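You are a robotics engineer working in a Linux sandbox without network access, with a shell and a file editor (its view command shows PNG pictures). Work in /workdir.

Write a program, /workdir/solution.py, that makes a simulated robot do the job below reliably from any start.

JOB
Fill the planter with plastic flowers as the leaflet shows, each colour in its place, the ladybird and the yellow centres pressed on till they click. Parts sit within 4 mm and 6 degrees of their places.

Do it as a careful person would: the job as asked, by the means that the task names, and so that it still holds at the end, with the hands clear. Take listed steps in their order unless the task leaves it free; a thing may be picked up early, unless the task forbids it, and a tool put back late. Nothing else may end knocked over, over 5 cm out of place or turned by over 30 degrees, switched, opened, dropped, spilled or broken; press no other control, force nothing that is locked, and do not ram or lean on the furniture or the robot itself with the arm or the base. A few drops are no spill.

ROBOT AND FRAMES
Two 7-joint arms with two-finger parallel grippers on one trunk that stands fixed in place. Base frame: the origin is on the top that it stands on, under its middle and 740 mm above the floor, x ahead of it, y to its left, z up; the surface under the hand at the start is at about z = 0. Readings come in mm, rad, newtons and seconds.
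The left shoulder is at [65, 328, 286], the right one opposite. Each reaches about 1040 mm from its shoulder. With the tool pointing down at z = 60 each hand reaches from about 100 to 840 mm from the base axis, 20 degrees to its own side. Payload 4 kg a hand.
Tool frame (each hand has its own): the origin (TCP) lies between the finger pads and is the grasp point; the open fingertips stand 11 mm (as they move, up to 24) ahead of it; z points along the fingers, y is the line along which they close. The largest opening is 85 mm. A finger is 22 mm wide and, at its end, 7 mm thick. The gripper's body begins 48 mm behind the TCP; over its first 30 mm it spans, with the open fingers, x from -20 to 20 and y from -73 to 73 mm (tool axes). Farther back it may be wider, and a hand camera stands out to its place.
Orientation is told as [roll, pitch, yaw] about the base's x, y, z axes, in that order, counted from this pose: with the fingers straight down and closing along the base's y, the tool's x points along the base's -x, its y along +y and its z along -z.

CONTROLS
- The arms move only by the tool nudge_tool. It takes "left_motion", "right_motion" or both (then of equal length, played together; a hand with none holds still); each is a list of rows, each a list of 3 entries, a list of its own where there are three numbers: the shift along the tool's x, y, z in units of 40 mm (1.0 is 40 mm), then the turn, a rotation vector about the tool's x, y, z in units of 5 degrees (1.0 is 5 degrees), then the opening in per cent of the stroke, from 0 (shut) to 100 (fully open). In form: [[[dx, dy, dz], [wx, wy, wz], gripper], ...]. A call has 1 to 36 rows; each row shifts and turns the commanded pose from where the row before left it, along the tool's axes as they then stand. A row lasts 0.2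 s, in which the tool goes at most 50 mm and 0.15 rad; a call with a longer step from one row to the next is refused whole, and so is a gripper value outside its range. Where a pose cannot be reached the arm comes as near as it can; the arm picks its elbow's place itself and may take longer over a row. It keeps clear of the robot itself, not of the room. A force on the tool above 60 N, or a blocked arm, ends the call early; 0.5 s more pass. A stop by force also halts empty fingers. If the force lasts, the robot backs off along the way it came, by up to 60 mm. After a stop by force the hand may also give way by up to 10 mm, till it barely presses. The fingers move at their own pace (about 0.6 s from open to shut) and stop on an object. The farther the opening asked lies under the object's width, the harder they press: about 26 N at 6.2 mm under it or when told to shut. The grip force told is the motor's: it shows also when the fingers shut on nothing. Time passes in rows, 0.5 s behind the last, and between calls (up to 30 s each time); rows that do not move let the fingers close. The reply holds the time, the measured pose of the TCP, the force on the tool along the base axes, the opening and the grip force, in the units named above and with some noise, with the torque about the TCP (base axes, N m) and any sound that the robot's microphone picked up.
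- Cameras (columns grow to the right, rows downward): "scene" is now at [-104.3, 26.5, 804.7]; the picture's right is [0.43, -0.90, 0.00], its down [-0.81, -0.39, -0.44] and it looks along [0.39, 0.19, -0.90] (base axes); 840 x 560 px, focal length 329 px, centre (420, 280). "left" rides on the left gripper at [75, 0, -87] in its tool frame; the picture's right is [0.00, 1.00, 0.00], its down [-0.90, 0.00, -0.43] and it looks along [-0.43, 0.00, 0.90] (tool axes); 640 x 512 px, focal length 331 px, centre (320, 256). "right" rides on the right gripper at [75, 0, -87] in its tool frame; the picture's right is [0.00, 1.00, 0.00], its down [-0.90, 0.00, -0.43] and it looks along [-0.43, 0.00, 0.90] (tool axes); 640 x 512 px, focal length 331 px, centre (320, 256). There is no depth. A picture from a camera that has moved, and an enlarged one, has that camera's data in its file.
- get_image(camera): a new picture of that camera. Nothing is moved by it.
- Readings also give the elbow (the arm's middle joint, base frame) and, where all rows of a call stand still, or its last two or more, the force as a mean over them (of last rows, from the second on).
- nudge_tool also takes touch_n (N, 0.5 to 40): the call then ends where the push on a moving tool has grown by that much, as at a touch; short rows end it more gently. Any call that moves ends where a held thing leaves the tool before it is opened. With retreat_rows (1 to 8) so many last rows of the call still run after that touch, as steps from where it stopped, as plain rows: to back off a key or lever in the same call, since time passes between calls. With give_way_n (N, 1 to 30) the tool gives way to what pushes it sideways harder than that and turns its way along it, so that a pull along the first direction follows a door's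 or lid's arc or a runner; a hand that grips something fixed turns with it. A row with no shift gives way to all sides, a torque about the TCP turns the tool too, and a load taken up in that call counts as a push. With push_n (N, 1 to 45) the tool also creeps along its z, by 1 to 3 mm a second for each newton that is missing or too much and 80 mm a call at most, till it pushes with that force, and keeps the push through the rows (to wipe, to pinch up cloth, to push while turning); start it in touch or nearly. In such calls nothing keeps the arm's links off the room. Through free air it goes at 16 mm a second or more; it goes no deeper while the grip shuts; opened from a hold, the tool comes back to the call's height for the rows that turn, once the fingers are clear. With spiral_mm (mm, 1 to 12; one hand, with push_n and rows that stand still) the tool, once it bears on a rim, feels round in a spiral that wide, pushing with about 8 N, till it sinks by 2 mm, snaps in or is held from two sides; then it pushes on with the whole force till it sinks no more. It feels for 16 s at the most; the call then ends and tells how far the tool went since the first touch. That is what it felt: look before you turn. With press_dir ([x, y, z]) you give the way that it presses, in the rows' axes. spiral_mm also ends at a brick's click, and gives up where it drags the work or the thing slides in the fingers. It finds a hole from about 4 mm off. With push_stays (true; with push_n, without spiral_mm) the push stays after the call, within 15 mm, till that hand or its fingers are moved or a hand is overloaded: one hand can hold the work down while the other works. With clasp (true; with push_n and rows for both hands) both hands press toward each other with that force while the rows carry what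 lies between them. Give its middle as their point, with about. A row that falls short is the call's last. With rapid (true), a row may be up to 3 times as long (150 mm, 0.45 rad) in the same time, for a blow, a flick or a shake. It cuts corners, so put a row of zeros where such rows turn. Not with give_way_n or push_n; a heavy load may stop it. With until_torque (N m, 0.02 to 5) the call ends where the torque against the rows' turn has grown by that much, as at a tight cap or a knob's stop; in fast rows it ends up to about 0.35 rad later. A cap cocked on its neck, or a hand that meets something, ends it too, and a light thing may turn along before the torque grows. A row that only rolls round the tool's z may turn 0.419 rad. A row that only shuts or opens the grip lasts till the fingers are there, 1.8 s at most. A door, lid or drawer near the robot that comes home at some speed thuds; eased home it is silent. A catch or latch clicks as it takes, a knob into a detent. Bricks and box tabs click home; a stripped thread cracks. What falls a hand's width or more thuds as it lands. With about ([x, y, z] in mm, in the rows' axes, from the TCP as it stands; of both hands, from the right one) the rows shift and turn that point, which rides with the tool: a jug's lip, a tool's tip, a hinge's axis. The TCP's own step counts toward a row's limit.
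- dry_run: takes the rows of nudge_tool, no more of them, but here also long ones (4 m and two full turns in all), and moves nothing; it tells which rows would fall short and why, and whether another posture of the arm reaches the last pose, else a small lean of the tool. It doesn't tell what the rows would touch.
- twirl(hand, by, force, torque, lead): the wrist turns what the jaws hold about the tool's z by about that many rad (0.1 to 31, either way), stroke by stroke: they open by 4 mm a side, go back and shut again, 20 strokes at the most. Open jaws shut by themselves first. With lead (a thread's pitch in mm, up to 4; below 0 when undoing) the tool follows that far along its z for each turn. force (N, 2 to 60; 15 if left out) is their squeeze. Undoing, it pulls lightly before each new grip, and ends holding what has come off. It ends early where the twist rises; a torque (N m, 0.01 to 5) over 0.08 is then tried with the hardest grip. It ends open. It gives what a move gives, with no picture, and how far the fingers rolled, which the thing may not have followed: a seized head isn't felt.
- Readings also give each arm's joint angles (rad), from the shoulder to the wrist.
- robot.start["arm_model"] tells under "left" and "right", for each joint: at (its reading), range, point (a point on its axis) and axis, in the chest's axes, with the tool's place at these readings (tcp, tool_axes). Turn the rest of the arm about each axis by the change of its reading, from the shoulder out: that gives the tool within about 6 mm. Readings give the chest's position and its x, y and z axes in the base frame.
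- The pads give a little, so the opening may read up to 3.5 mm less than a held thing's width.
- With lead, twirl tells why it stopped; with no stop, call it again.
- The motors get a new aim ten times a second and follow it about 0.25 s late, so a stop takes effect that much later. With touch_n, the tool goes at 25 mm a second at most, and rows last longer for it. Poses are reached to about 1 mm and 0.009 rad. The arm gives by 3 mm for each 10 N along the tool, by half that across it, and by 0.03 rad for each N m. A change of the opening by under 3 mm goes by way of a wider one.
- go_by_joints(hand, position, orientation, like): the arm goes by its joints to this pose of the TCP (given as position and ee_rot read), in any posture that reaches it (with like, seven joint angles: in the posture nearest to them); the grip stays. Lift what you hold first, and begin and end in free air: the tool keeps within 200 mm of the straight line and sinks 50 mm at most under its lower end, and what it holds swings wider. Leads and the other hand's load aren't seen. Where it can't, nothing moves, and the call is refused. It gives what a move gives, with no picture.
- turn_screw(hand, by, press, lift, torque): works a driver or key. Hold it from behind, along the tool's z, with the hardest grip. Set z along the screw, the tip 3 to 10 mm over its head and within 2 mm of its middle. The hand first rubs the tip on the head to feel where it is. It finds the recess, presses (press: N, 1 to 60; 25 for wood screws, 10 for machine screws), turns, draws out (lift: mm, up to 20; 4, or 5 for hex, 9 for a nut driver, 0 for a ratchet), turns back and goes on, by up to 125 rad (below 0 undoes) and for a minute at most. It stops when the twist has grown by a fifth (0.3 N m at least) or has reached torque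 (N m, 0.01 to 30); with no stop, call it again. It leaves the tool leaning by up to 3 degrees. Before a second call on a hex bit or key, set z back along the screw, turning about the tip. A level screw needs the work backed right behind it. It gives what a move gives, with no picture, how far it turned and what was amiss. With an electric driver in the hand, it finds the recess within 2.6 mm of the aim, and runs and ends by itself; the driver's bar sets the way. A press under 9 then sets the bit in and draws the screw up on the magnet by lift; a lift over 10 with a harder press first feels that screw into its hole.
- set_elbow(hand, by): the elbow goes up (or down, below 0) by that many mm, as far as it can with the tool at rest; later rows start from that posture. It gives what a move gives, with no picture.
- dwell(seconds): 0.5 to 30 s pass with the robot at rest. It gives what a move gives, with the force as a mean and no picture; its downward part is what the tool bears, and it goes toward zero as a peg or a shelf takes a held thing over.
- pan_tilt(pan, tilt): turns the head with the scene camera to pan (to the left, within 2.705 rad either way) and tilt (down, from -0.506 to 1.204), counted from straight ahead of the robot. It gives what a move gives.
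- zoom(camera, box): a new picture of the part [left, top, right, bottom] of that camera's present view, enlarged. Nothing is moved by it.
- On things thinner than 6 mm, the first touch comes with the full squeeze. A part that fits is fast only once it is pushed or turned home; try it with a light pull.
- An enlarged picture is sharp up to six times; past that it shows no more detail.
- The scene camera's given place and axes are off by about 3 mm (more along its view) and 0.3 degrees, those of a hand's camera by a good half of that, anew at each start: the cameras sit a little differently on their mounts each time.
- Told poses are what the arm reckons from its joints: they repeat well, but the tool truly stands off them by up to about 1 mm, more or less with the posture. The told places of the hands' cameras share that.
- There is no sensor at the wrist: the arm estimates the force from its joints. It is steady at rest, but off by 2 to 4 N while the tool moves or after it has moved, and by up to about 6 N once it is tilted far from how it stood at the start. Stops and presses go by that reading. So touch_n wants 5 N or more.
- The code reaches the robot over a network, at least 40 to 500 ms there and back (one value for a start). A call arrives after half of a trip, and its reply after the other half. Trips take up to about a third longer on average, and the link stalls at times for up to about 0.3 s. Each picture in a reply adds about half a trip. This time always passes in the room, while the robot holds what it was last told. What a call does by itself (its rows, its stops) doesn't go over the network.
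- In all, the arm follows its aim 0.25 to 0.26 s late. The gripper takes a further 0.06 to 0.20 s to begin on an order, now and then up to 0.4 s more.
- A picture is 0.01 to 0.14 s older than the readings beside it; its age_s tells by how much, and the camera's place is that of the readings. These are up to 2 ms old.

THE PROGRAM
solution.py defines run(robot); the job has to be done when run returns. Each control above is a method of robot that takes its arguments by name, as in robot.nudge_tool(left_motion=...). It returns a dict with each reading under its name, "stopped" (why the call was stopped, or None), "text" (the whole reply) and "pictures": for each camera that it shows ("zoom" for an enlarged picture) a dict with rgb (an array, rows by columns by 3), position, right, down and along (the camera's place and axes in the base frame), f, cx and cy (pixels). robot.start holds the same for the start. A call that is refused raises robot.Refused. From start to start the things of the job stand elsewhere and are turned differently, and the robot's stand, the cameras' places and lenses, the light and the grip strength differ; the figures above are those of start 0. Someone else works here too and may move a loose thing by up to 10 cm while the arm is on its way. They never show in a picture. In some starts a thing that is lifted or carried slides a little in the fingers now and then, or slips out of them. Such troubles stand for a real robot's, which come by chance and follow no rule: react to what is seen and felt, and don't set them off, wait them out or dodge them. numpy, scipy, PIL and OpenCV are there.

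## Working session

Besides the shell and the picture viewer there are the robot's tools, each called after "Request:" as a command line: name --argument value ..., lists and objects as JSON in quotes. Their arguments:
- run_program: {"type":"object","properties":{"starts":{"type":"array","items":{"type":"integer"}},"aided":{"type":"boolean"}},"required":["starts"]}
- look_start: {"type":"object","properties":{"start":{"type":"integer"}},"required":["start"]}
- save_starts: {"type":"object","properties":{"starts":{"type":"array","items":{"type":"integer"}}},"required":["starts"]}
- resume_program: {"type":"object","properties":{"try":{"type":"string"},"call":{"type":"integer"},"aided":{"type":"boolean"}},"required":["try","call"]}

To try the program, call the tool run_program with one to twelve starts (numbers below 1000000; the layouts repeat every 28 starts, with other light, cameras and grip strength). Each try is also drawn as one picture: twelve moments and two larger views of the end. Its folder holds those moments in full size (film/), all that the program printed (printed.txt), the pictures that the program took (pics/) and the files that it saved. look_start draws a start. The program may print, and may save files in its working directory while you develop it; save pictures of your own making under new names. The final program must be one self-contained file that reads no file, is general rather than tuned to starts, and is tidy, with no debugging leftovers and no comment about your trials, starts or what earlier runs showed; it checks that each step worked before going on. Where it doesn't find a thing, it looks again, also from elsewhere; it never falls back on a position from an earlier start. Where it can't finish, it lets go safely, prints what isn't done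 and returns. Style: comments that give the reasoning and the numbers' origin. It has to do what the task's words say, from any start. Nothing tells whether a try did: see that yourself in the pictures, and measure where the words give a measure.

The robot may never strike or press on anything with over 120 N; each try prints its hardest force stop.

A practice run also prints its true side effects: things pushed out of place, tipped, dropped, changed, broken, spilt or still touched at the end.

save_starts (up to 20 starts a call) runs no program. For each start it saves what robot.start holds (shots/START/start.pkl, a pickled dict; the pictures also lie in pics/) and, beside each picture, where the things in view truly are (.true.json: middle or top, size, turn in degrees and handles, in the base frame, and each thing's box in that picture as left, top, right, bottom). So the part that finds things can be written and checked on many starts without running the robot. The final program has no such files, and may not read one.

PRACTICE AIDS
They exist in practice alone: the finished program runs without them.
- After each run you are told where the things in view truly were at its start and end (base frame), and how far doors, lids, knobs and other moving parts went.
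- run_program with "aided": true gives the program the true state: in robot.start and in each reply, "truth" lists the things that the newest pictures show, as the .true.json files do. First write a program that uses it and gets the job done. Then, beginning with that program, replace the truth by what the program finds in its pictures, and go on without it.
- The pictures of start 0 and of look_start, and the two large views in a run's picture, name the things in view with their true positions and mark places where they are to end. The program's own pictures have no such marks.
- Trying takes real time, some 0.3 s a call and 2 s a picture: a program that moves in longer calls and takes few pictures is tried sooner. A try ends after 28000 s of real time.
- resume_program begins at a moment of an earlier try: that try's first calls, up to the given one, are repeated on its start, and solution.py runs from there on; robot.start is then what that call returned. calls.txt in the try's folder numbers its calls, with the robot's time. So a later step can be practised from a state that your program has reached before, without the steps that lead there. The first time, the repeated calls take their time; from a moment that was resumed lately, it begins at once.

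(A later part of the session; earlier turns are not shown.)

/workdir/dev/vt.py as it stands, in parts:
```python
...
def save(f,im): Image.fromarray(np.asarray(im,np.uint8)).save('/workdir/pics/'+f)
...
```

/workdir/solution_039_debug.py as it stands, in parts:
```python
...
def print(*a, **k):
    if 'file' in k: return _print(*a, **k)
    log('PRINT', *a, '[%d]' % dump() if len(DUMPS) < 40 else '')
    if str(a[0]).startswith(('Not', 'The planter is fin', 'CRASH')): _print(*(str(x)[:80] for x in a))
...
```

Request:
run_program --starts '[80,81,82,83,84,85,86,87,88,89,90,91]'

```text
start 80: the program ran to its end; ended at 1240 s after 838 calls; force stops 0; side effects: none; picture: runs/044_start80/film.png
truly, at the start (base frame, mm): marbled planter middle [303.0, 82.0, 24.0], turned -85.0 degrees; tall stem middle [419.0, -96.0, 78.0], turned -98.0 degrees; flower head middle [427.0, 414.0, 6.0], turned -175.0 degrees; leaf collar middle [211.0, 29.0, 7.0], turned 89.0 degrees; short stem middle [406.0, -187.0, 58.0], turned -98.0 degrees; flower head middle [484.0, 74.0, 6.0], turned -178.0 degrees; tall stem middle [412.0, -141.0, 78.0], turned -98.0 degrees; flower head middle [458.0, 508.0, 6.0], turned -164.0 degrees; leaf collar middle [404.0, 96.0, 7.0], turned -178.0 degrees; short stem middle [425.0, -50.0, 58.0], turned -98.0 degrees; flower head middle [151.0, 128.0, 6.0], turned 87.0 degrees; tall stem middle [400.0, -232.0, 78.0], turned -98.0 degrees; flower head middle [144.0, 231.0, 6.0], turned 160.0 degrees; leaf collar middle [414.0, 280.0, 7.0], turned -28.0 degrees; flower centre middle [276.0, -113.0, 7.0], turned -131.0 degrees; flower centre middle [562.0, -321.0, 7.0], turned -59.0 degrees
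truly, at the end (base frame, mm): marbled planter middle [302.0, 81.0, 24.0], turned -85.0 degrees; tall stem middle [302.0, 202.0, 84.0], turned -15.0 degrees; flower head middle [300.0, 201.0, 143.0], turned -157.0 degrees; leaf collar middle [312.0, 82.0, 77.0], turned -84.0 degrees; short stem middle [317.0, 22.0, 64.0], turned -33.0 degrees; flower head middle [305.0, 143.0, 103.0], turned 131.0 degrees; tall stem middle [312.0, 82.0, 84.0], turned -63.0 degrees; flower head middle [311.0, 81.0, 143.0], turned -157.0 degrees; leaf collar middle [302.0, 201.0, 77.0], turned 95.0 degrees; short stem middle [307.0, 142.0, 64.0], turned -3.0 degrees; flower head middle [316.0, 23.0, 103.0], turned 130.0 degrees; tall stem middle [323.0, -38.0, 84.0], turned -78.0 degrees; flower head middle [321.0, -39.0, 143.0], turned -158.0 degrees; leaf collar middle [322.0, -38.0, 77.0], turned 95.0 degrees; flower centre middle [307.0, 142.0, 116.0], turned -66.0 degrees; flower centre middle [323.0, -38.0, 156.0], turned -99.0 degrees
The planter is finished.

start 81: the program ran to its end; ended at 1341 s after 850 calls; force stops 0; side effects: none; picture: runs/044_start81/film.png
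truly, at the start (base frame, mm): marbled planter middle [197.0, -104.0, 24.0], turned 95.0 degrees; tall stem middle [419.0, -308.0, 78.0], turned -100.0 degrees; flower head middle [428.0, 175.0, 6.0], turned -15.0 degrees; leaf collar middle [253.0, 154.0, 7.0], turned 13.0 degrees; short stem middle [402.0, -399.0, 58.0], turned -100.0 degrees; flower head middle [297.0, 12.0, 6.0], turned 164.0 degrees; tall stem middle [411.0, -354.0, 78.0], turned -100.0 degrees; flower head middle [335.0, 118.0, 6.0], turned 151.0 degrees; leaf collar middle [498.0, 409.0, 7.0], turned 33.0 degrees; short stem middle [427.0, -263.0, 58.0], turned -100.0 degrees; flower head middle [431.0, 299.0, 6.0], turned -130.0 degrees; tall stem middle [394.0, -444.0, 78.0], turned -100.0 degrees; flower head middle [156.0, 209.0, 6.0], turned 115.0 degrees; leaf collar middle [446.0, -5.0, 7.0], turned -109.0 degrees; flower centre middle [76.0, -230.0, 7.0], turned -101.0 degrees; flower centre middle [652.0, -448.0, 7.0], turned -104.0 degrees
truly, at the end (base frame, mm): marbled planter middle [196.0, -104.0, 24.0], turned 95.0 degrees; tall stem middle [197.0, -225.0, 84.0], turned -140.0 degrees; flower head middle [199.0, -224.0, 143.0], turned 23.0 degrees; leaf collar middle [197.0, -225.0, 77.0], turned -85.0 degrees; short stem middle [181.0, -46.0, 64.0], turned -6.0 degrees; flower head middle [189.0, -165.0, 103.0], turned 168.0 degrees; tall stem middle [187.0, -106.0, 84.0], turned -65.0 degrees; flower head middle [186.0, -108.0, 143.0], turned -122.0 degrees; leaf collar middle [175.0, 14.0, 77.0], turned -85.0 degrees; short stem middle [192.0, -165.0, 64.0], turned -155.0 degrees; flower head middle [178.0, -46.0, 103.0], turned 167.0 degrees; tall stem middle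 [175.0, 14.0, 84.0], turned -20.0 degrees; flower head middle [175.0, 16.0, 143.0], turned 95.0 degrees; leaf collar middle [186.0, -106.0, 77.0], turned -85.0 degrees; flower centre middle [181.0, -46.0, 116.0], turned 143.0 degrees; flower centre middle [175.0, 14.0, 156.0], turned -53.0 degrees
The yellow centre of flower 2: it is no longer where it was seen.
The planter is finished.

start 82: the program ran to its end; ended at 1197 s after 812 calls; force stops 0; side effects: none; picture: runs/044_start82/film.png
truly, at the start (base frame, mm): marbled planter middle [315.0, 75.0, 24.0], turned -171.0 degrees; tall stem middle [497.0, -252.0, 78.0], turned -85.0 degrees; flower head middle [153.0, 249.0, 6.0], turned -53.0 degrees; leaf collar middle [492.0, 278.0, 7.0], turned -85.0 degrees; short stem middle [504.0, -344.0, 58.0], turned -85.0 degrees; flower head middle [242.0, 326.0, 6.0], turned 129.0 degrees; tall stem middle [500.0, -298.0, 78.0], turned -85.0 degrees; flower head middle [485.0, 473.0, 6.0], turned -33.0 degrees; leaf collar middle [492.0, 375.0, 7.0], turned 112.0 degrees; short stem middle [493.0, -206.0, 58.0], turned -85.0 degrees; flower head middle [326.0, 436.0, 6.0], turned 12.0 degrees; tall stem middle [508.0, -390.0, 78.0], turned -85.0 degrees; flower head middle [450.0, 198.0, 6.0], turned -19.0 degrees; leaf collar middle [320.0, 188.0, 7.0], turned 100.0 degrees; flower centre middle [248.0, -183.0, 7.0], turned 155.0 degrees; flower centre middle [404.0, -77.0, 7.0], turned 104.0 degrees
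truly, at the end (base frame, mm): marbled planter middle [315.0, 75.0, 24.0], turned -172.0 degrees; tall stem middle [436.0, 83.0, 84.0], turned -78.0 degrees; flower head middle [437.0, 84.0, 143.0], turned 44.0 degrees; leaf collar middle [316.0, 65.0, 77.0], turned -171.0 degrees; short stem middle [257.0, 56.0, 64.0], turned -92.0 degrees; flower head middle [374.0, 73.0, 103.0], turned -172.0 degrees; tall stem middle [317.0, 65.0, 84.0], turned -32.0 degrees; flower head middle [317.0, 63.0, 143.0], turned -100.0 degrees; leaf collar middle [198.0, 47.0, 77.0], turned -171.0 degrees; short stem middle [376.0, 74.0, 64.0], turned -77.0 degrees; flower head middle [260.0, 55.0, 103.0], turned -28.0 degrees; tall stem middle [198.0, 47.0, 84.0], turned -17.0 degrees; flower head middle [198.0, 45.0, 143.0], turned -100.0 degrees; leaf collar middle [436.0, 83.0, 77.0], turned -171.0 degrees; flower centre middle [436.0, 83.0, 156.0], turned 164.0 degrees; flower centre middle [376.0, 74.0, 116.0], turned 52.0 degrees
The planter is finished.

start 83: the program ran to its end; ended at 1307 s after 821 calls; force stops 0; side effects: none; picture: runs/044_start83/film.png
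truly, at the start (base frame, mm): marbled planter middle [203.0, 93.0, 24.0], turned -1.0 degrees; tall stem middle [443.0, -92.0, 78.0], turned -88.0 degrees; flower head middle [167.0, 257.0, 6.0], turned -119.0 degrees; leaf collar middle [183.0, 336.0, 7.0], turned 142.0 degrees; short stem middle [447.0, -184.0, 58.0], turned -88.0 degrees; flower head middle [541.0, 515.0, 6.0], turned -92.0 degrees; tall stem middle [445.0, -138.0, 78.0], turned -88.0 degrees; flower head middle [276.0, 600.0, 6.0], turned 153.0 degrees; short stem middle [441.0, -46.0, 58.0], turned -88.0 degrees; flower head middle [252.0, 438.0, 6.0], turned 20.0 degrees; tall stem middle [449.0, -230.0, 78.0], turned -88.0 degrees; flower head middle [448.0, 30.0, 6.0], turned -57.0 degrees; leaf collar middle [405.0, 463.0, 7.0], turned 32.0 degrees; flower centre middle [241.0, 195.0, 7.0], turned 67.0 degrees; flower centre middle [113.0, 16.0, 7.0], turned -60.0 degrees; flower centre middle [152.0, -63.0, 7.0], turned 86.0 degrees
truly, at the end (base frame, mm): marbled planter middle [203.0, 93.0, 24.0], turned -1.0 degrees; tall stem middle [84.0, 104.0, 84.0], turned -88.0 degrees; flower head middle [86.0, 105.0, 143.0], turned -1.0 degrees; leaf collar middle [84.0, 105.0, 77.0], turned 180.0 degrees; short stem middle [264.0, 102.0, 64.0], turned -87.0 degrees; flower head middle [142.0, 105.0, 103.0], turned 143.0 degrees; tall stem middle [204.0, 103.0, 84.0], turned -29.0 degrees; flower head middle [202.0, 104.0, 143.0], turned 143.0 degrees; leaf collar middle [324.0, 102.0, 77.0], turned -1.0 degrees; short stem middle [144.0, 104.0, 64.0], turned -88.0 degrees; flower head middle [266.0, 103.0, 103.0], turned -1.0 degrees; tall stem middle [324.0, 102.0, 84.0], turned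 -44.0 degrees; flower head middle [322.0, 100.0, 143.0], turned -144.0 degrees; leaf collar middle [203.0, 103.0, 77.0], turned -1.0 degrees; flower centre middle [144.0, 104.0, 116.0], turned 36.0 degrees; flower centre middle [264.0, 102.0, 116.0], turned -46.0 degrees
The planter is finished.

start 84: the program ran to its end; ended at 1133 s after 829 calls; force stops 0; side effects: none; picture: runs/044_start84/film.png
truly, at the start (base frame, mm): marbled planter middle [239.0, 92.0, 24.0], turned -23.0 degrees; tall stem middle [463.0, -140.0, 78.0], turned -92.0 degrees; flower head middle [627.0, 429.0, 6.0], turned -151.0 degrees; leaf collar middle [364.0, 353.0, 7.0], turned -108.0 degrees; short stem middle [460.0, -232.0, 58.0], turned -92.0 degrees; flower head middle [529.0, 434.0, 6.0], turned -12.0 degrees; tall stem middle [462.0, -186.0, 78.0], turned -92.0 degrees; leaf collar middle [296.0, 226.0, 7.0], turned -14.0 degrees; short stem middle [465.0, -94.0, 58.0], turned -92.0 degrees; flower head middle [233.0, 316.0, 6.0], turned -125.0 degrees; tall stem middle [459.0, -278.0, 78.0], turned -92.0 degrees; flower head middle [535.0, 583.0, 6.0], turned -75.0 degrees; leaf collar middle [313.0, 553.0, 7.0], turned 134.0 degrees; flower centre middle [213.0, -179.0, 7.0], turned -85.0 degrees; flower centre middle [242.0, -112.0, 7.0], turned 142.0 degrees; flower centre middle [94.0, -72.0, 7.0], turned 117.0 degrees
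truly, at the end (base frame, mm): marbled planter middle [239.0, 92.0, 24.0], turned -23.0 degrees; tall stem middle [133.0, 149.0, 84.0], turned -121.0 degrees; flower head middle [135.0, 148.0, 143.0], turned -23.0 degrees; leaf collar middle [243.0, 101.0, 77.0], turned 156.0 degrees; short stem middle [298.0, 77.0, 64.0], turned -115.0 degrees; flower head middle [186.0, 124.0, 103.0], turned -167.0 degrees; tall stem middle [243.0, 101.0, 84.0], turned -37.0 degrees; flower head middle [245.0, 101.0, 143.0], turned -23.0 degrees; leaf collar middle [133.0, 149.0, 77.0], turned -23.0 degrees; short stem middle [188.0, 125.0, 64.0], turned 51.0 degrees; flower head middle [296.0, 77.0, 103.0], turned -168.0 degrees; tall stem middle [353.0, 54.0, 84.0], turned -39.0 degrees; flower head middle [351.0, 53.0, 143.0], turned -168.0 degrees; leaf collar middle [353.0, 53.0, 77.0], turned 157.0 degrees; flower centre middle [243.0, 101.0, 156.0], turned -64.0 degrees; flower centre middle [188.0, 125.0, 116.0], turned 120.0 degrees
The red ladybird: its seat cannot be made out.
The planter is finished.

start 85: the program ran to its end; ended at 1492 s after 815 calls; force stops 0; side effects: none; picture: runs/044_start85/film.png
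truly, at the start (base frame, mm): marbled planter middle [379.0, 153.0, 24.0], turned -69.0 degrees; tall stem middle [484.0, -98.0, 78.0], turned -87.0 degrees; flower head middle [338.0, 368.0, 6.0], turned -45.0 degrees; leaf collar middle [211.0, 171.0, 7.0], turned -92.0 degrees; short stem middle [489.0, -190.0, 58.0], turned -87.0 degrees; flower head middle [298.0, 497.0, 6.0], turned -113.0 degrees; tall stem middle [487.0, -144.0, 78.0], turned -87.0 degrees; flower head middle [254.0, 579.0, 6.0], turned -68.0 degrees; leaf collar middle [483.0, 383.0, 7.0], turned -143.0 degrees; short stem middle [482.0, -52.0, 58.0], turned -87.0 degrees; tall stem middle [491.0, -236.0, 78.0], turned -87.0 degrees; flower head middle [510.0, 480.0, 6.0], turned 158.0 degrees; leaf collar middle [188.0, 388.0, 7.0], turned -27.0 degrees; flower centre middle [153.0, 78.0, 7.0], turned -144.0 degrees; flower centre middle [548.0, -172.0, 7.0], turned 108.0 degrees; flower centre middle [256.0, -51.0, 7.0], turned -36.0 degrees
truly, at the end (base frame, mm): marbled planter middle [379.0, 154.0, 24.0], turned -69.0 degrees; tall stem middle [345.0, 269.0, 84.0], turned 10.0 degrees; flower head middle [346.0, 267.0, 143.0], turned -69.0 degrees; leaf collar middle [344.0, 269.0, 77.0], turned -69.0 degrees; short stem middle [410.0, 101.0, 64.0], turned -141.0 degrees; flower head middle [364.0, 214.0, 103.0], turned 147.0 degrees; tall stem middle [388.0, 157.0, 84.0], turned -51.0 degrees; flower head middle [386.0, 158.0, 143.0], turned 147.0 degrees; leaf collar middle [388.0, 157.0, 77.0], turned -68.0 degrees; short stem middle [366.0, 213.0, 64.0], turned -141.0 degrees; flower head middle [411.0, 99.0, 103.0], turned -69.0 degrees; tall stem middle [432.0, 46.0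, 84.0], turned -96.0 degrees; flower head middle [433.0, 44.0, 143.0], turned -68.0 degrees; leaf collar middle [431.0, 46.0, 77.0], turned -69.0 degrees; flower centre middle [366.0, 213.0, 116.0], turned -152.0 degrees; flower centre middle [388.0, 157.0, 156.0], turned -66.0 degrees
The planter is finished.

start 86: the program ran to its end; ended at 1347 s after 937 calls; force stops 0; side effects: none; picture: runs/044_start86/film.png
truly, at the start (base frame, mm): marbled planter middle [250.0, 10.0, 24.0], turned -90.0 degrees; tall stem middle [390.0, -290.0, 78.0], turned -83.0 degrees; flower head middle [419.0, 195.0, 6.0], turned -175.0 degrees; leaf collar middle [373.0, -94.0, 7.0], turned 104.0 degrees; short stem middle [402.0, -382.0, 58.0], turned -83.0 degrees; flower head middle [141.0, 21.0, 6.0], turned 166.0 degrees; tall stem middle [396.0, -336.0, 78.0], turned -83.0 degrees; flower head middle [334.0, 202.0, 6.0], turned -103.0 degrees; leaf collar middle [393.0, 122.0, 7.0], turned 22.0 degrees; short stem middle [384.0, -245.0, 58.0], turned -83.0 degrees; flower head middle [175.0, 265.0, 6.0], turned -153.0 degrees; tall stem middle [408.0, -427.0, 78.0], turned -83.0 degrees; flower head middle [404.0, 393.0, 6.0], turned 117.0 degrees; leaf collar middle [227.0, 357.0, 7.0], turned 172.0 degrees; flower centre middle [216.0, -181.0, 7.0], turned 34.0 degrees; flower centre middle [250.0, -255.0, 7.0], turned -118.0 degrees
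truly, at the end (base frame, mm): marbled planter middle [251.0, 11.0, 24.0], turned -90.0 degrees; tall stem middle [262.0, 131.0, 84.0], turned 6.0 degrees; flower head middle [260.0, 133.0, 143.0], turned 125.0 degrees; leaf collar middle [262.0, 131.0, 77.0], turned 90.0 degrees; short stem middle [261.0, -49.0, 64.0], turned -9.0 degrees; flower head middle [262.0, 69.0, 103.0], turned -90.0 degrees; tall stem middle [261.0, 11.0, 84.0], turned -23.0 degrees; flower head middle [260.0, 10.0, 143.0], turned -163.0 degrees; leaf collar middle [262.0, 11.0, 77.0], turned 90.0 degrees; flower head middle [262.0, -51.0, 103.0], turned -90.0 degrees; tall stem middle [261.0, -109.0, 84.0], turned -38.0 degrees; flower head middle [262.0, -107.0, 143.0], turned 53.0 degrees; leaf collar middle [261.0, -109.0, 77.0], turned 90.0 degrees; flower centre middle [262.0, 71.0, 116.0], turned 78.0 degrees; flower centre middle [261.0, 11.0, 156.0], turned -120.0 degrees; flower centre middle [261.0, -49.0, 116.0], turned 116.0 degrees
The teal leaf collar of flower 3: it would not go in.
The planter is finished.

start 87: the program ran to its end; ended at 1651 s after 1053 calls; force stops 0; side effects: none; picture: runs/044_start87/film.png
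truly, at the start (base frame, mm): marbled planter middle [162.0, 118.0, 24.0], turned -97.0 degrees; tall stem middle [500.0, -209.0, 78.0], turned -90.0 degrees; flower head middle [356.0, 323.0, 6.0], turned -115.0 degrees; leaf collar middle [261.0, 445.0, 7.0], turned 162.0 degrees; short stem middle [500.0, -301.0, 58.0], turned -90.0 degrees; flower head middle [610.0, 315.0, 6.0], turned 26.0 degrees; tall stem middle [500.0, -255.0, 78.0], turned -90.0 degrees; flower head middle [484.0, 403.0, 6.0], turned -30.0 degrees; leaf collar middle [280.0, 38.0, 7.0], turned -169.0 degrees; short stem middle [500.0, -163.0, 58.0], turned -90.0 degrees; flower head middle [271.0, 259.0, 6.0], turned 175.0 degrees; tall stem middle [500.0, -347.0, 78.0], turned -90.0 degrees; flower head middle [326.0, 153.0, 6.0], turned -116.0 degrees; leaf collar middle [593.0, 409.0, 7.0], turned -42.0 degrees; flower centre middle [476.0, -72.0, 7.0], turned -20.0 degrees; flower centre middle [340.0, -198.0, 7.0], turned -63.0 degrees
truly, at the end (base frame, mm): marbled planter middle [162.0, 119.0, 24.0], turned -97.0 degrees; tall stem middle [187.0, 237.0, 84.0], turned 8.0 degrees; flower head middle [184.0, 236.0, 143.0], turned -169.0 degrees; leaf collar middle [173.0, 117.0, 77.0], turned 83.0 degrees; short stem middle [165.0, 58.0, 64.0], turned -6.0 degrees; flower head middle [177.0, 177.0, 103.0], turned -169.0 degrees; tall stem middle [172.0, 117.0, 84.0], turned -37.0 degrees; flower head middle [173.0, 115.0, 143.0], turned -96.0 degrees; leaf collar middle [186.0, 237.0, 77.0], turned -97.0 degrees; short stem middle [179.0, 177.0, 64.0], turned 8.0 degrees; flower head middle [163.0, 57.0, 103.0], turned -169.0 degrees; tall stem middle [158.0, -2.0, 84.0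], turned -59.0 degrees; flower head middle [156.0, -2.0, 143.0], turned -170.0 degrees; leaf collar middle [158.0, -2.0, 77.0], turned -97.0 degrees; flower centre middle [158.0, -2.0, 156.0], turned 23.0 degrees; flower centre middle [172.0, 117.0, 156.0], turned -22.0 degrees
The red ladybird: it is no longer where it was seen.
The green tall stem of flower 5: the right arm did not arrive (stopped (right hand): the held thing left the tool; the commanded pose is now the measured one).
The green tall stem of flower 5: the left arm did not arrive (it fell short).
The green tall stem of flower 5: the left arm did not arrive (it fell short).
The green tall stem of flower 5: the left arm did not arrive (it fell short).
The teal leaf collar of flower 5: it would not go in.
The orange head of flower 4: the right arm did not arrive (stopped in row 1 (right hand): the held thing left the tool; the commanded pose is now the measured one).
The purple head of flower 3: it is no longer between the pads.
The planter is finished.

start 88: the program ran to its end; ended at 1614 s after 911 calls; force stops 0; side effects: none; picture: runs/044_start88/film.png
truly, at the start (base frame, mm): marbled planter middle [213.0, -39.0, 24.0], turned -143.0 degrees; tall stem middle [485.0, -336.0, 78.0], turned -90.0 degrees; flower head middle [380.0, 395.0, 6.0], turned 87.0 degrees; leaf collar middle [274.0, 314.0, 7.0], turned -95.0 degrees; short stem middle [485.0, -428.0, 58.0], turned -90.0 degrees; flower head middle [447.0, -67.0, 6.0], turned 74.0 degrees; tall stem middle [485.0, -382.0, 78.0], turned -90.0 degrees; flower head middle [496.0, 361.0, 6.0], turned -95.0 degrees; leaf collar middle [134.0, 248.0, 7.0], turned 55.0 degrees; short stem middle [485.0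, -290.0, 58.0], turned -90.0 degrees; flower head middle [219.0, 209.0, 6.0], turned 114.0 degrees; tall stem middle [485.0, -474.0, 78.0], turned -90.0 degrees; flower head middle [436.0, 195.0, 6.0], turned 53.0 degrees; leaf collar middle [501.0, 278.0, 7.0], turned 64.0 degrees; flower centre middle [148.0, -255.0, 7.0], turned 176.0 degrees; flower centre middle [44.0, -248.0, 7.0], turned -70.0 degrees
truly, at the end (base frame, mm): marbled planter middle [213.0, -38.0, 24.0], turned -143.0 degrees; tall stem middle [314.0, 26.0, 84.0], turned -80.0 degrees; flower head middle [315.0, 28.0, 143.0], turned 72.0 degrees; leaf collar middle [219.0, -46.0, 77.0], turned 37.0 degrees; short stem middle [171.0, -83.0, 64.0], turned -68.0 degrees; flower head middle [269.0, -10.0, 103.0], turned 1.0 degrees; tall stem middle [219.0, -46.0, 84.0], turned -23.0 degrees; flower head middle [217.0, -48.0, 143.0], turned -143.0 degrees; leaf collar middle [315.0, 26.0, 77.0], turned -143.0 degrees; short stem middle [267.0, -10.0, 64.0], turned -68.0 degrees; flower head middle [172.0, -80.0, 103.0], turned 73.0 degrees; tall stem middle [124.0, -119.0, 84.0], turned -22.0 degrees; flower head middle [124.0, -117.0, 143.0], turned 72.0 degrees; leaf collar middle [124.0, -119.0, 77.0], turned -143.0 degrees; flower centre middle [314.0, 26.0, 156.0], turned 123.0 degrees; flower centre middle [124.0, -119.0, 156.0], turned 81.0 degrees
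The teal leaf collar of flower 1: the right arm did not arrive (stopped in row 1 (right hand): the held thing left the tool; the commanded pose is now the measured one).
The yellow centre of flower 3: the left arm did not arrive (it fell short).
The yellow centre of flower 5: the left arm did not arrive (it fell short).
The planter is finished.

start 89: the program ran to its end; ended at 1079 s after 785 calls; force stops 0; side effects: none; picture: runs/044_start89/film.png
truly, at the start (base frame, mm): marbled planter middle [310.0, -21.0, 24.0], turned -90.0 degrees; tall stem middle [442.0, -237.0, 78.0], turned -106.0 degrees; flower head middle [293.0, 188.0, 6.0], turned -107.0 degrees; leaf collar middle [477.0, 116.0, 7.0], turned -77.0 degrees; short stem middle [418.0, -326.0, 58.0], turned -106.0 degrees; flower head middle [113.0, 147.0, 6.0], turned -18.0 degrees; tall stem middle [430.0, -281.0, 78.0], turned -106.0 degrees; flower head middle [224.0, 72.0, 6.0], turned -110.0 degrees; leaf collar middle [219.0, 352.0, 7.0], turned 81.0 degrees; short stem middle [455.0, -193.0, 58.0], turned -106.0 degrees; flower head middle [441.0, 311.0, 6.0], turned -101.0 degrees; tall stem middle [405.0, -370.0, 78.0], turned -106.0 degrees; flower head middle [441.0, -78.0, 6.0], turned 128.0 degrees; leaf collar middle [402.0, 136.0, 7.0], turned -4.0 degrees; flower centre middle [430.0, 52.0, 7.0], turned 79.0 degrees; flower centre middle [183.0, -73.0, 7.0], turned 180.0 degrees
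truly, at the end (base frame, mm): marbled planter middle [310.0, -21.0, 24.0], turned -90.0 degrees; tall stem middle [321.0, 99.0, 84.0], turned -168.0 degrees; flower head middle [320.0, 101.0, 143.0], turned 125.0 degrees; leaf collar middle [321.0, -21.0, 77.0], turned -91.0 degrees; short stem middle [320.0, -81.0, 64.0], turned -166.0 degrees; flower head middle [323.0, 39.0, 103.0], turned -19.0 degrees; tall stem middle [320.0, -21.0, 84.0], turned -62.0 degrees; flower head middle [321.0, -19.0, 143.0], turned 54.0 degrees; leaf collar middle [320.0, -141.0, 77.0], turned 89.0 degrees; flower head middle [318.0, -82.0, 103.0], turned -163.0 degrees; tall stem middle [320.0, -141.0, 84.0], turned -46.0 degrees; flower head middle [318.0, -140.0, 143.0], turned 125.0 degrees; leaf collar middle [321.0, 99.0, 77.0], turned 90.0 degrees; flower centre middle [320.0, -21.0, 156.0], turned 49.0 degrees; flower centre middle [321.0, 99.0, 156.0], turned -121.0 degrees; flower centre middle [320.0, -81.0, 116.0], turned -122.0 degrees
The planter is finished.

start 90: the program ran to its end; ended at 1446 s after 833 calls; force stops 0; side effects: none; picture: runs/044_start90/film.png
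truly, at the start (base frame, mm): marbled planter middle [274.0, 17.0, 24.0], turned -8.0 degrees; tall stem middle [537.0, -241.0, 78.0], turned -94.0 degrees; flower head middle [433.0, 472.0, 6.0], turned 57.0 degrees; leaf collar middle [380.0, 246.0, 7.0], turned 51.0 degrees; short stem middle [532.0, -333.0, 58.0], turned -94.0 degrees; flower head middle [174.0, 422.0, 6.0], turned -139.0 degrees; tall stem middle [534.0, -287.0, 78.0], turned -94.0 degrees; flower head middle [263.0, 359.0, 6.0], turned -84.0 degrees; leaf collar middle [300.0, 178.0, 7.0], turned -112.0 degrees; short stem middle [540.0, -195.0, 58.0], turned -94.0 degrees; flower head middle [218.0, 141.0, 6.0], turned -116.0 degrees; tall stem middle [529.0, -379.0, 78.0], turned -94.0 degrees; flower head middle [483.0, 378.0, 6.0], turned 136.0 degrees; leaf collar middle [588.0, 430.0, 7.0], turned 38.0 degrees; flower centre middle [466.0, -98.0, 7.0], turned 50.0 degrees; flower centre middle [378.0, -211.0, 7.0], turned -54.0 degrees
truly, at the end (base frame, mm): marbled planter middle [274.0, 17.0, 24.0], turned -8.0 degrees; tall stem middle [157.0, 43.0, 84.0], turned -102.0 degrees; flower head middle [159.0, 43.0, 143.0], turned -8.0 degrees; leaf collar middle [276.0, 27.0, 77.0], turned -8.0 degrees; short stem middle [335.0, 19.0, 64.0], turned -117.0 degrees; flower head middle [217.0, 37.0, 103.0], turned 64.0 degrees; tall stem middle [276.0, 27.0, 84.0], turned -26.0 degrees; flower head middle [277.0, 25.0, 143.0], turned -80.0 degrees; leaf collar middle [157.0, 44.0, 77.0], turned -8.0 degrees; short stem middle [216.0, 35.0, 64.0], turned -86.0 degrees; flower head middle [334.0, 17.0, 103.0], turned -152.0 degrees; tall stem middle [395.0, 11.0, 84.0], turned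 -41.0 degrees; flower head middle [395.0, 12.0, 143.0], turned 64.0 degrees; leaf collar middle [395.0, 10.0, 77.0], turned -8.0 degrees; flower centre middle [157.0, 43.0, 156.0], turned 102.0 degrees; flower centre middle [276.0, 27.0, 156.0], turned -17.0 degrees
The planter is finished.

start 91: the program ran to its end; ended at 1207 s after 843 calls; force stops 0; side effects: none; picture: runs/044_start91/film.png
truly, at the start (base frame, mm): marbled planter middle [246.0, 31.0, 24.0], turned 171.0 degrees; tall stem middle [440.0, -215.0, 78.0], turned -94.0 degrees; flower head middle [221.0, 178.0, 6.0], turned 167.0 degrees; leaf collar middle [333.0, 145.0, 7.0], turned 84.0 degrees; short stem middle [435.0, -306.0, 58.0], turned -94.0 degrees; flower head middle [311.0, -163.0, 6.0], turned 78.0 degrees; tall stem middle [438.0, -261.0, 78.0], turned -94.0 degrees; flower head middle [222.0, 288.0, 6.0], turned -23.0 degrees; leaf collar middle [565.0, 173.0, 7.0], turned 13.0 degrees; short stem middle [443.0, -169.0, 58.0], turned -94.0 degrees; flower head middle [427.0, 349.0, 6.0], turned -1.0 degrees; tall stem middle [432.0, -352.0, 78.0], turned -94.0 degrees; flower head middle [197.0, 384.0, 6.0], turned 46.0 degrees; leaf collar middle [453.0, 199.0, 7.0], turned -169.0 degrees; flower centre middle [273.0, -82.0, 7.0], turned 122.0 degrees; flower centre middle [542.0, -399.0, 7.0], turned 100.0 degrees
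truly, at the end (base frame, mm): marbled planter middle [246.0, 31.0, 24.0], turned 171.0 degrees; tall stem middle [363.0, 3.0, 84.0], turned -102.0 degrees; flower head middle [360.0, 3.0, 143.0], turned 171.0 degrees; leaf collar middle [363.0, 3.0, 77.0], turned -9.0 degrees; short stem middle [185.0, 31.0, 64.0], turned -103.0 degrees; flower head middle [306.0, 11.0, 103.0], turned -46.0 degrees; tall stem middle [244.0, 21.0, 84.0], turned -57.0 degrees; flower head middle [246.0, 20.0, 143.0], turned -45.0 degrees; leaf collar middle [126.0, 40.0, 77.0], turned 171.0 degrees; flower head middle [187.0, 29.0, 103.0], turned -45.0 degrees; tall stem middle [126.0, 40.0, 84.0], turned -42.0 degrees; flower head middle [123.0, 40.0, 143.0], turned 172.0 degrees; leaf collar middle [245.0, 21.0, 77.0], turned 171.0 degrees; flower centre middle [304.0, 12.0, 116.0], turned -128.0 degrees; flower centre middle [244.0, 21.0, 156.0], turned 148.0 degrees; flower centre middle [185.0, 31.0, 116.0], turned 160.0 degrees
The teal leaf collar of flower 5: the fingers could not get at it.
The planter is finished.
```

```bash
cd /workdir && python - <<'E'
from PIL import Image, ImageDraw
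import glob,os
for run,rng in (('043',range(68,80)),('044',range(80,92))):
    T=Image.new('RGB',(4*440,6*220))
    for i,s in enumerate(rng):
        fs=[f for f in glob.glob(f'runs/{run}_start{s}/pics/*.png') if 'left' in f or 'right' in f]
        fs.sort(key=lambda f:int(os.path.basename(f).split('_')[0]))
        for j,k in enumerate((-4,-8)):
            im=Image.open(fs[k]).convert('RGB').crop((0,100,640,420)).resize((440,220),Image.LANCZOS)
            ImageDraw.Draw(im).text((4,4),str(s),fill=(255,255,0))
            n=2*i+j
            T.paste(im,((n%4)*440,(n//4)*220))
    T.save(f'pics/ends_{run}.png')
D={68:(-90,[125,126,54,-162,-18],[90,-90,-90]),69:(-14,[58,-86,-14,-87,57],[166,-14,-14]),70:(174,[174,30,31,102,-113],[174,174,175]),
71:(102,[172,174,103,101,174],[-78,-79,-79]),72:(1,[145,146,144,2,-71],[1,1,-179]),73:(-154,[-83,62,62,-155,134],[26,26,26]),
74:(-77,[-150,139,-77,138,-6],[-78,-75,-77]),75:(-91,[54,126,-163,124,-19],[90,89,-91]),76:(-93,[-166,-94,-93,123,123],[-93,-93,-95]),
77:(178,[-38,-39,-110,106,-38],[-2,178,-2]),78:(-89,[56,-161,-17,-161,-88],[-89,-88,-88]),79:(-96,[48,120,-96,-95,48],[-96,84,85]),
80:(-85,[-157,131,-157,130,-158],[-84,95,95]),81:(95,[23,168,-122,167,95],[-85,-85,-85]),82:(-172,[44,-172,-100,-28,-100],[-171]*3),
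83:(-1,[-1,143,143,-1,-144],[180,-1,-1]),84:(-23,[-23,-167,-23,-168,-168],[156,-23,157]),85:(-69,[-69,147,147,-69,-68],[-69,-68,-69]),
86:(-90,[125,-90,-163,-90,53],[90]*3),87:(-97,[-169,-169,-96,-169,-170],[83,-97,-97]),88:(-143,[72,1,-143,73,72],[37,-143,-143]),
89:(-90,[125,-19,54,-163,125],[-91,89,90]),90:(-8,[-8,64,-80,-152,64],[-8]*3),91:(171,[171,-46,-45,-45,172],[-9,171,171])}
print(max(max(abs((x-p+36)%72-36) for x in h) for p,h,c in D.values()),max(max(abs((x-p+90)%180-90) for x in c) for p,h,c in D.values()))
E
for k in "held thing left" "no longer between" "slid too far" "would not go in" "fell short" "could not get at" "no longer where"; do echo "$k: $(cat runs/04[234]_*/printed.txt | grep -c "$k") in $(grep -l "$k" runs/04[234]_*/printed.txt | wc -l)"; done; grep -lE "held thing left|no longer between" runs/04[234]_*/printed.txt | wc -l; cmp solution.py runs/044_start91/solution.py && echo same; grep -n "^import\|^from" solution.py
```

```text
2 2
held thing left: 11 in 9
no longer between: 1 in 1
slid too far: 2 in 2
would not go in: 7 in 5
fell short: 7 in 3
could not get at: 7 in 5
no longer where: 7 in 7
9
same
5:from close by, by fitting its outline in a calibrated hand camera. Lengths are in mm,
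8:import functools
9:import itertools
10:import math
11:from collections import Counter, namedtuple
13:import cv2
14:import numpy as np
15:from scipy.optimize import least_squares, linear_sum_assignment
16:from scipy.spatial import KDTree
17:from scipy.spatial.distance import cdist
18:from scipy.spatial.transform import Rotation
```

View /workdir/pics/ends_043.png

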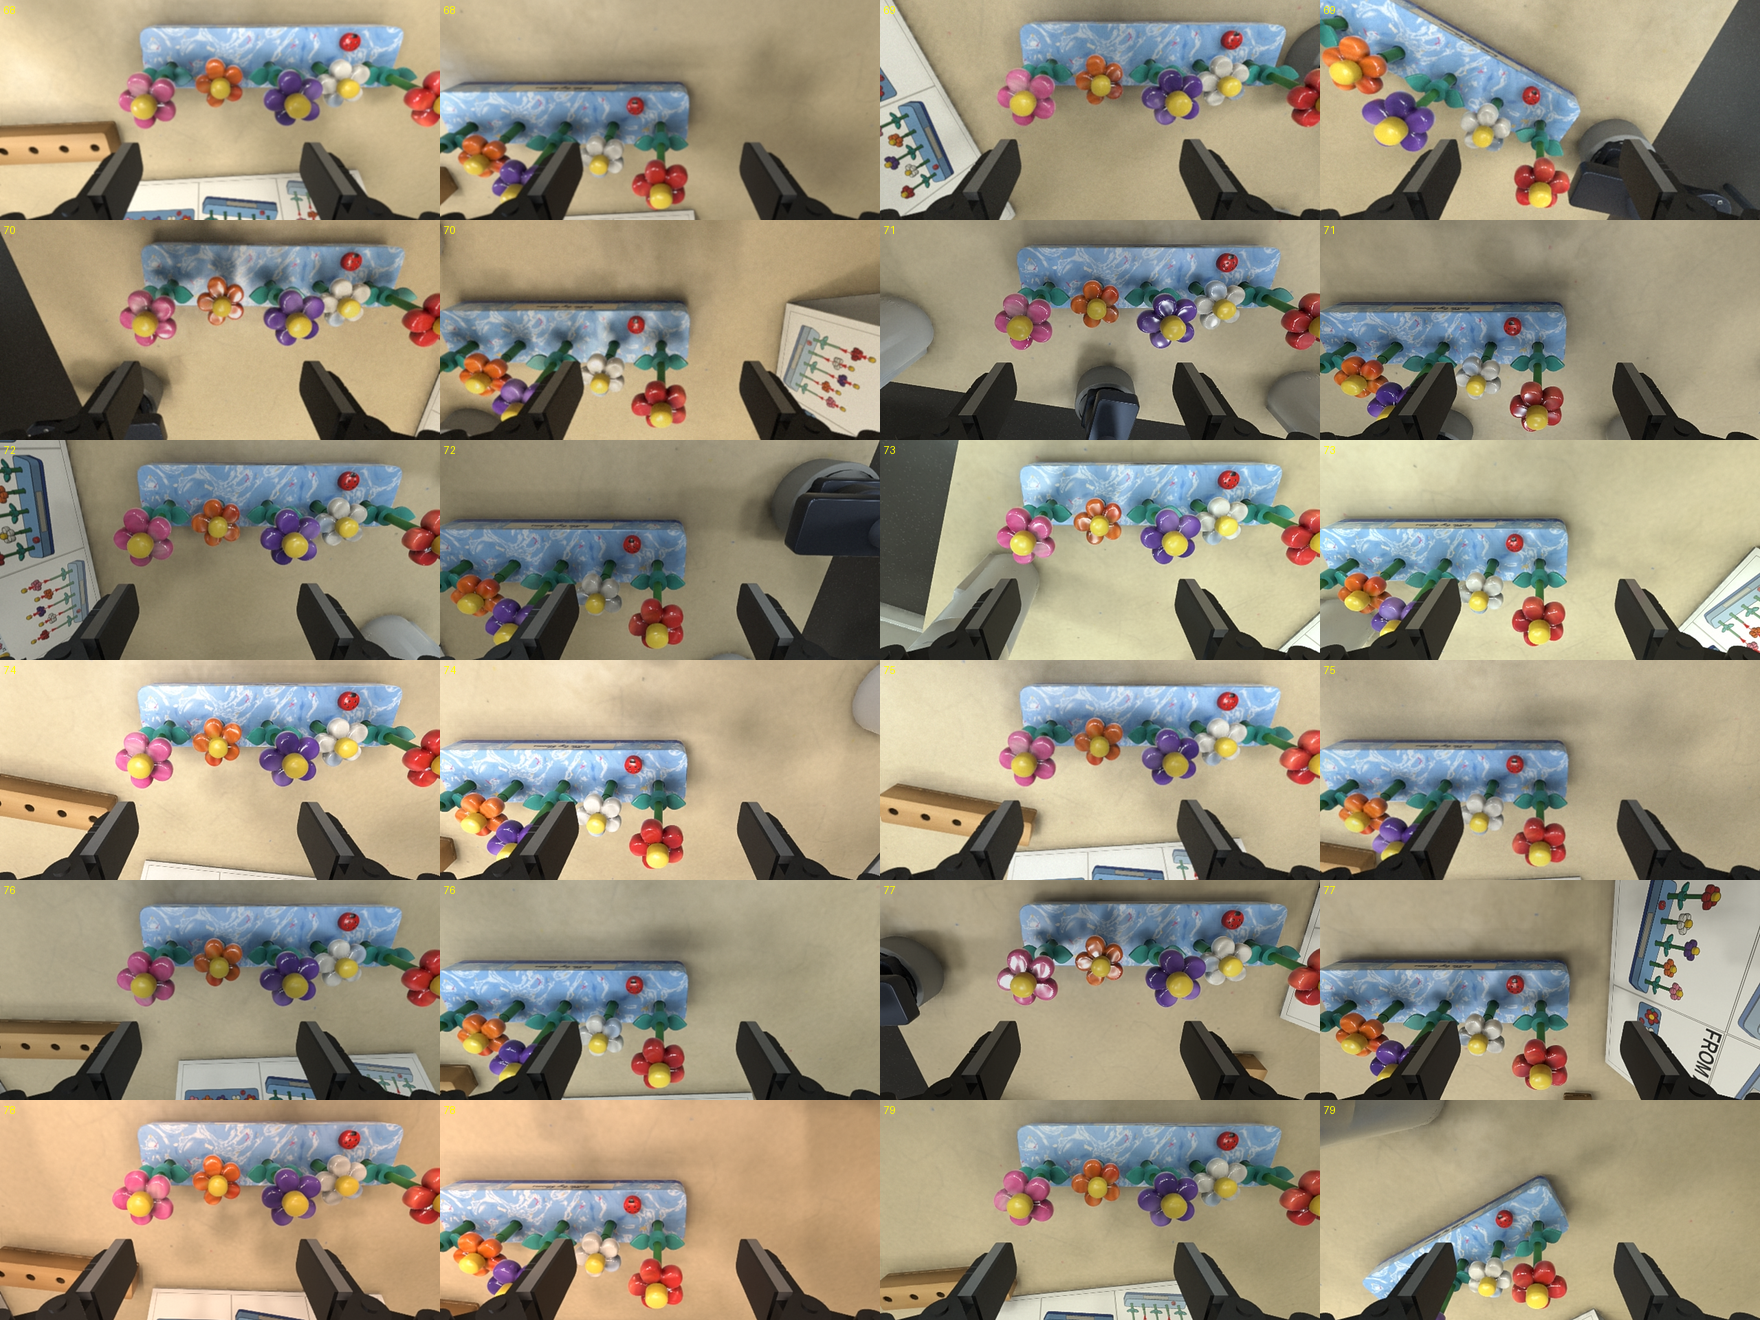

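View /workdir/pics/ends_044.png

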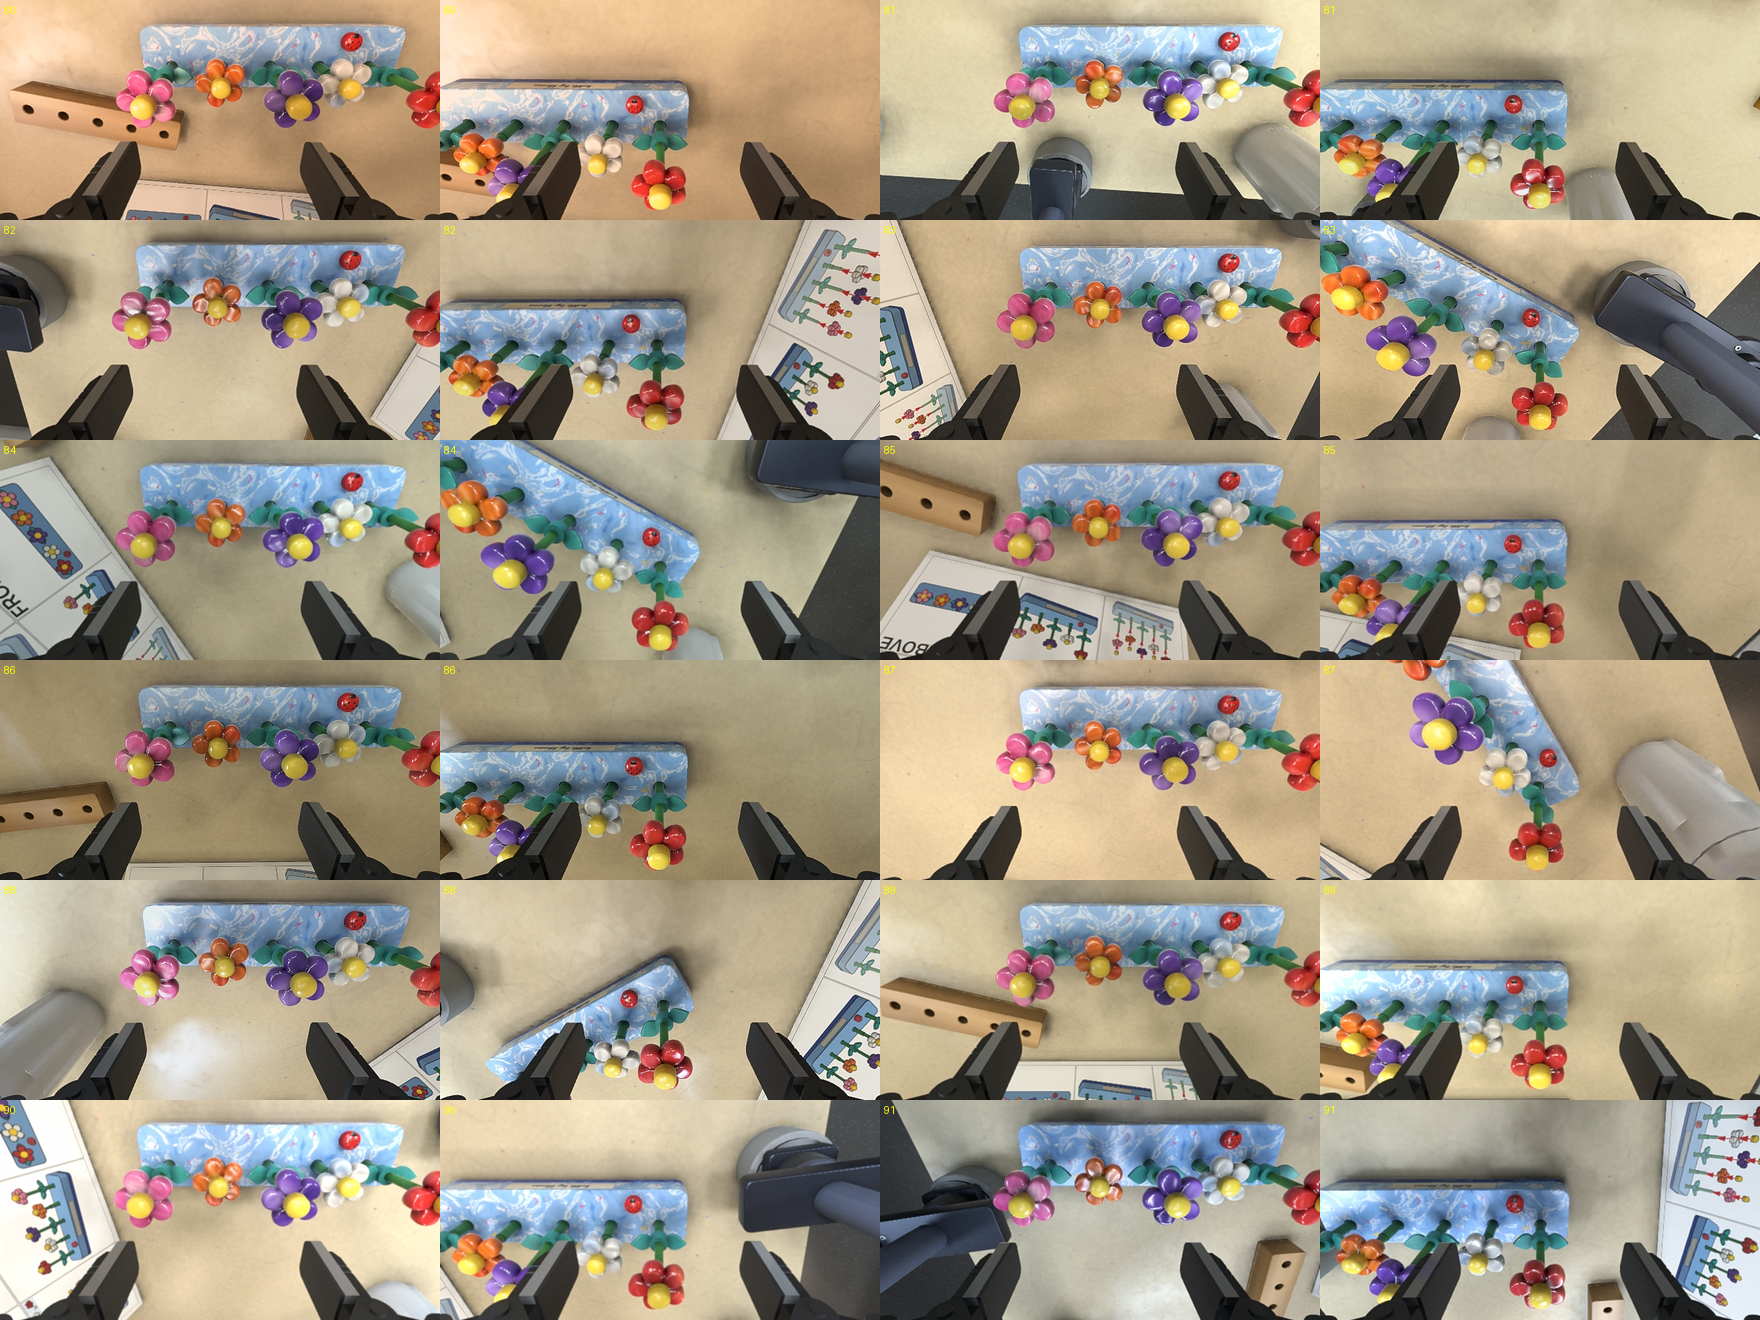

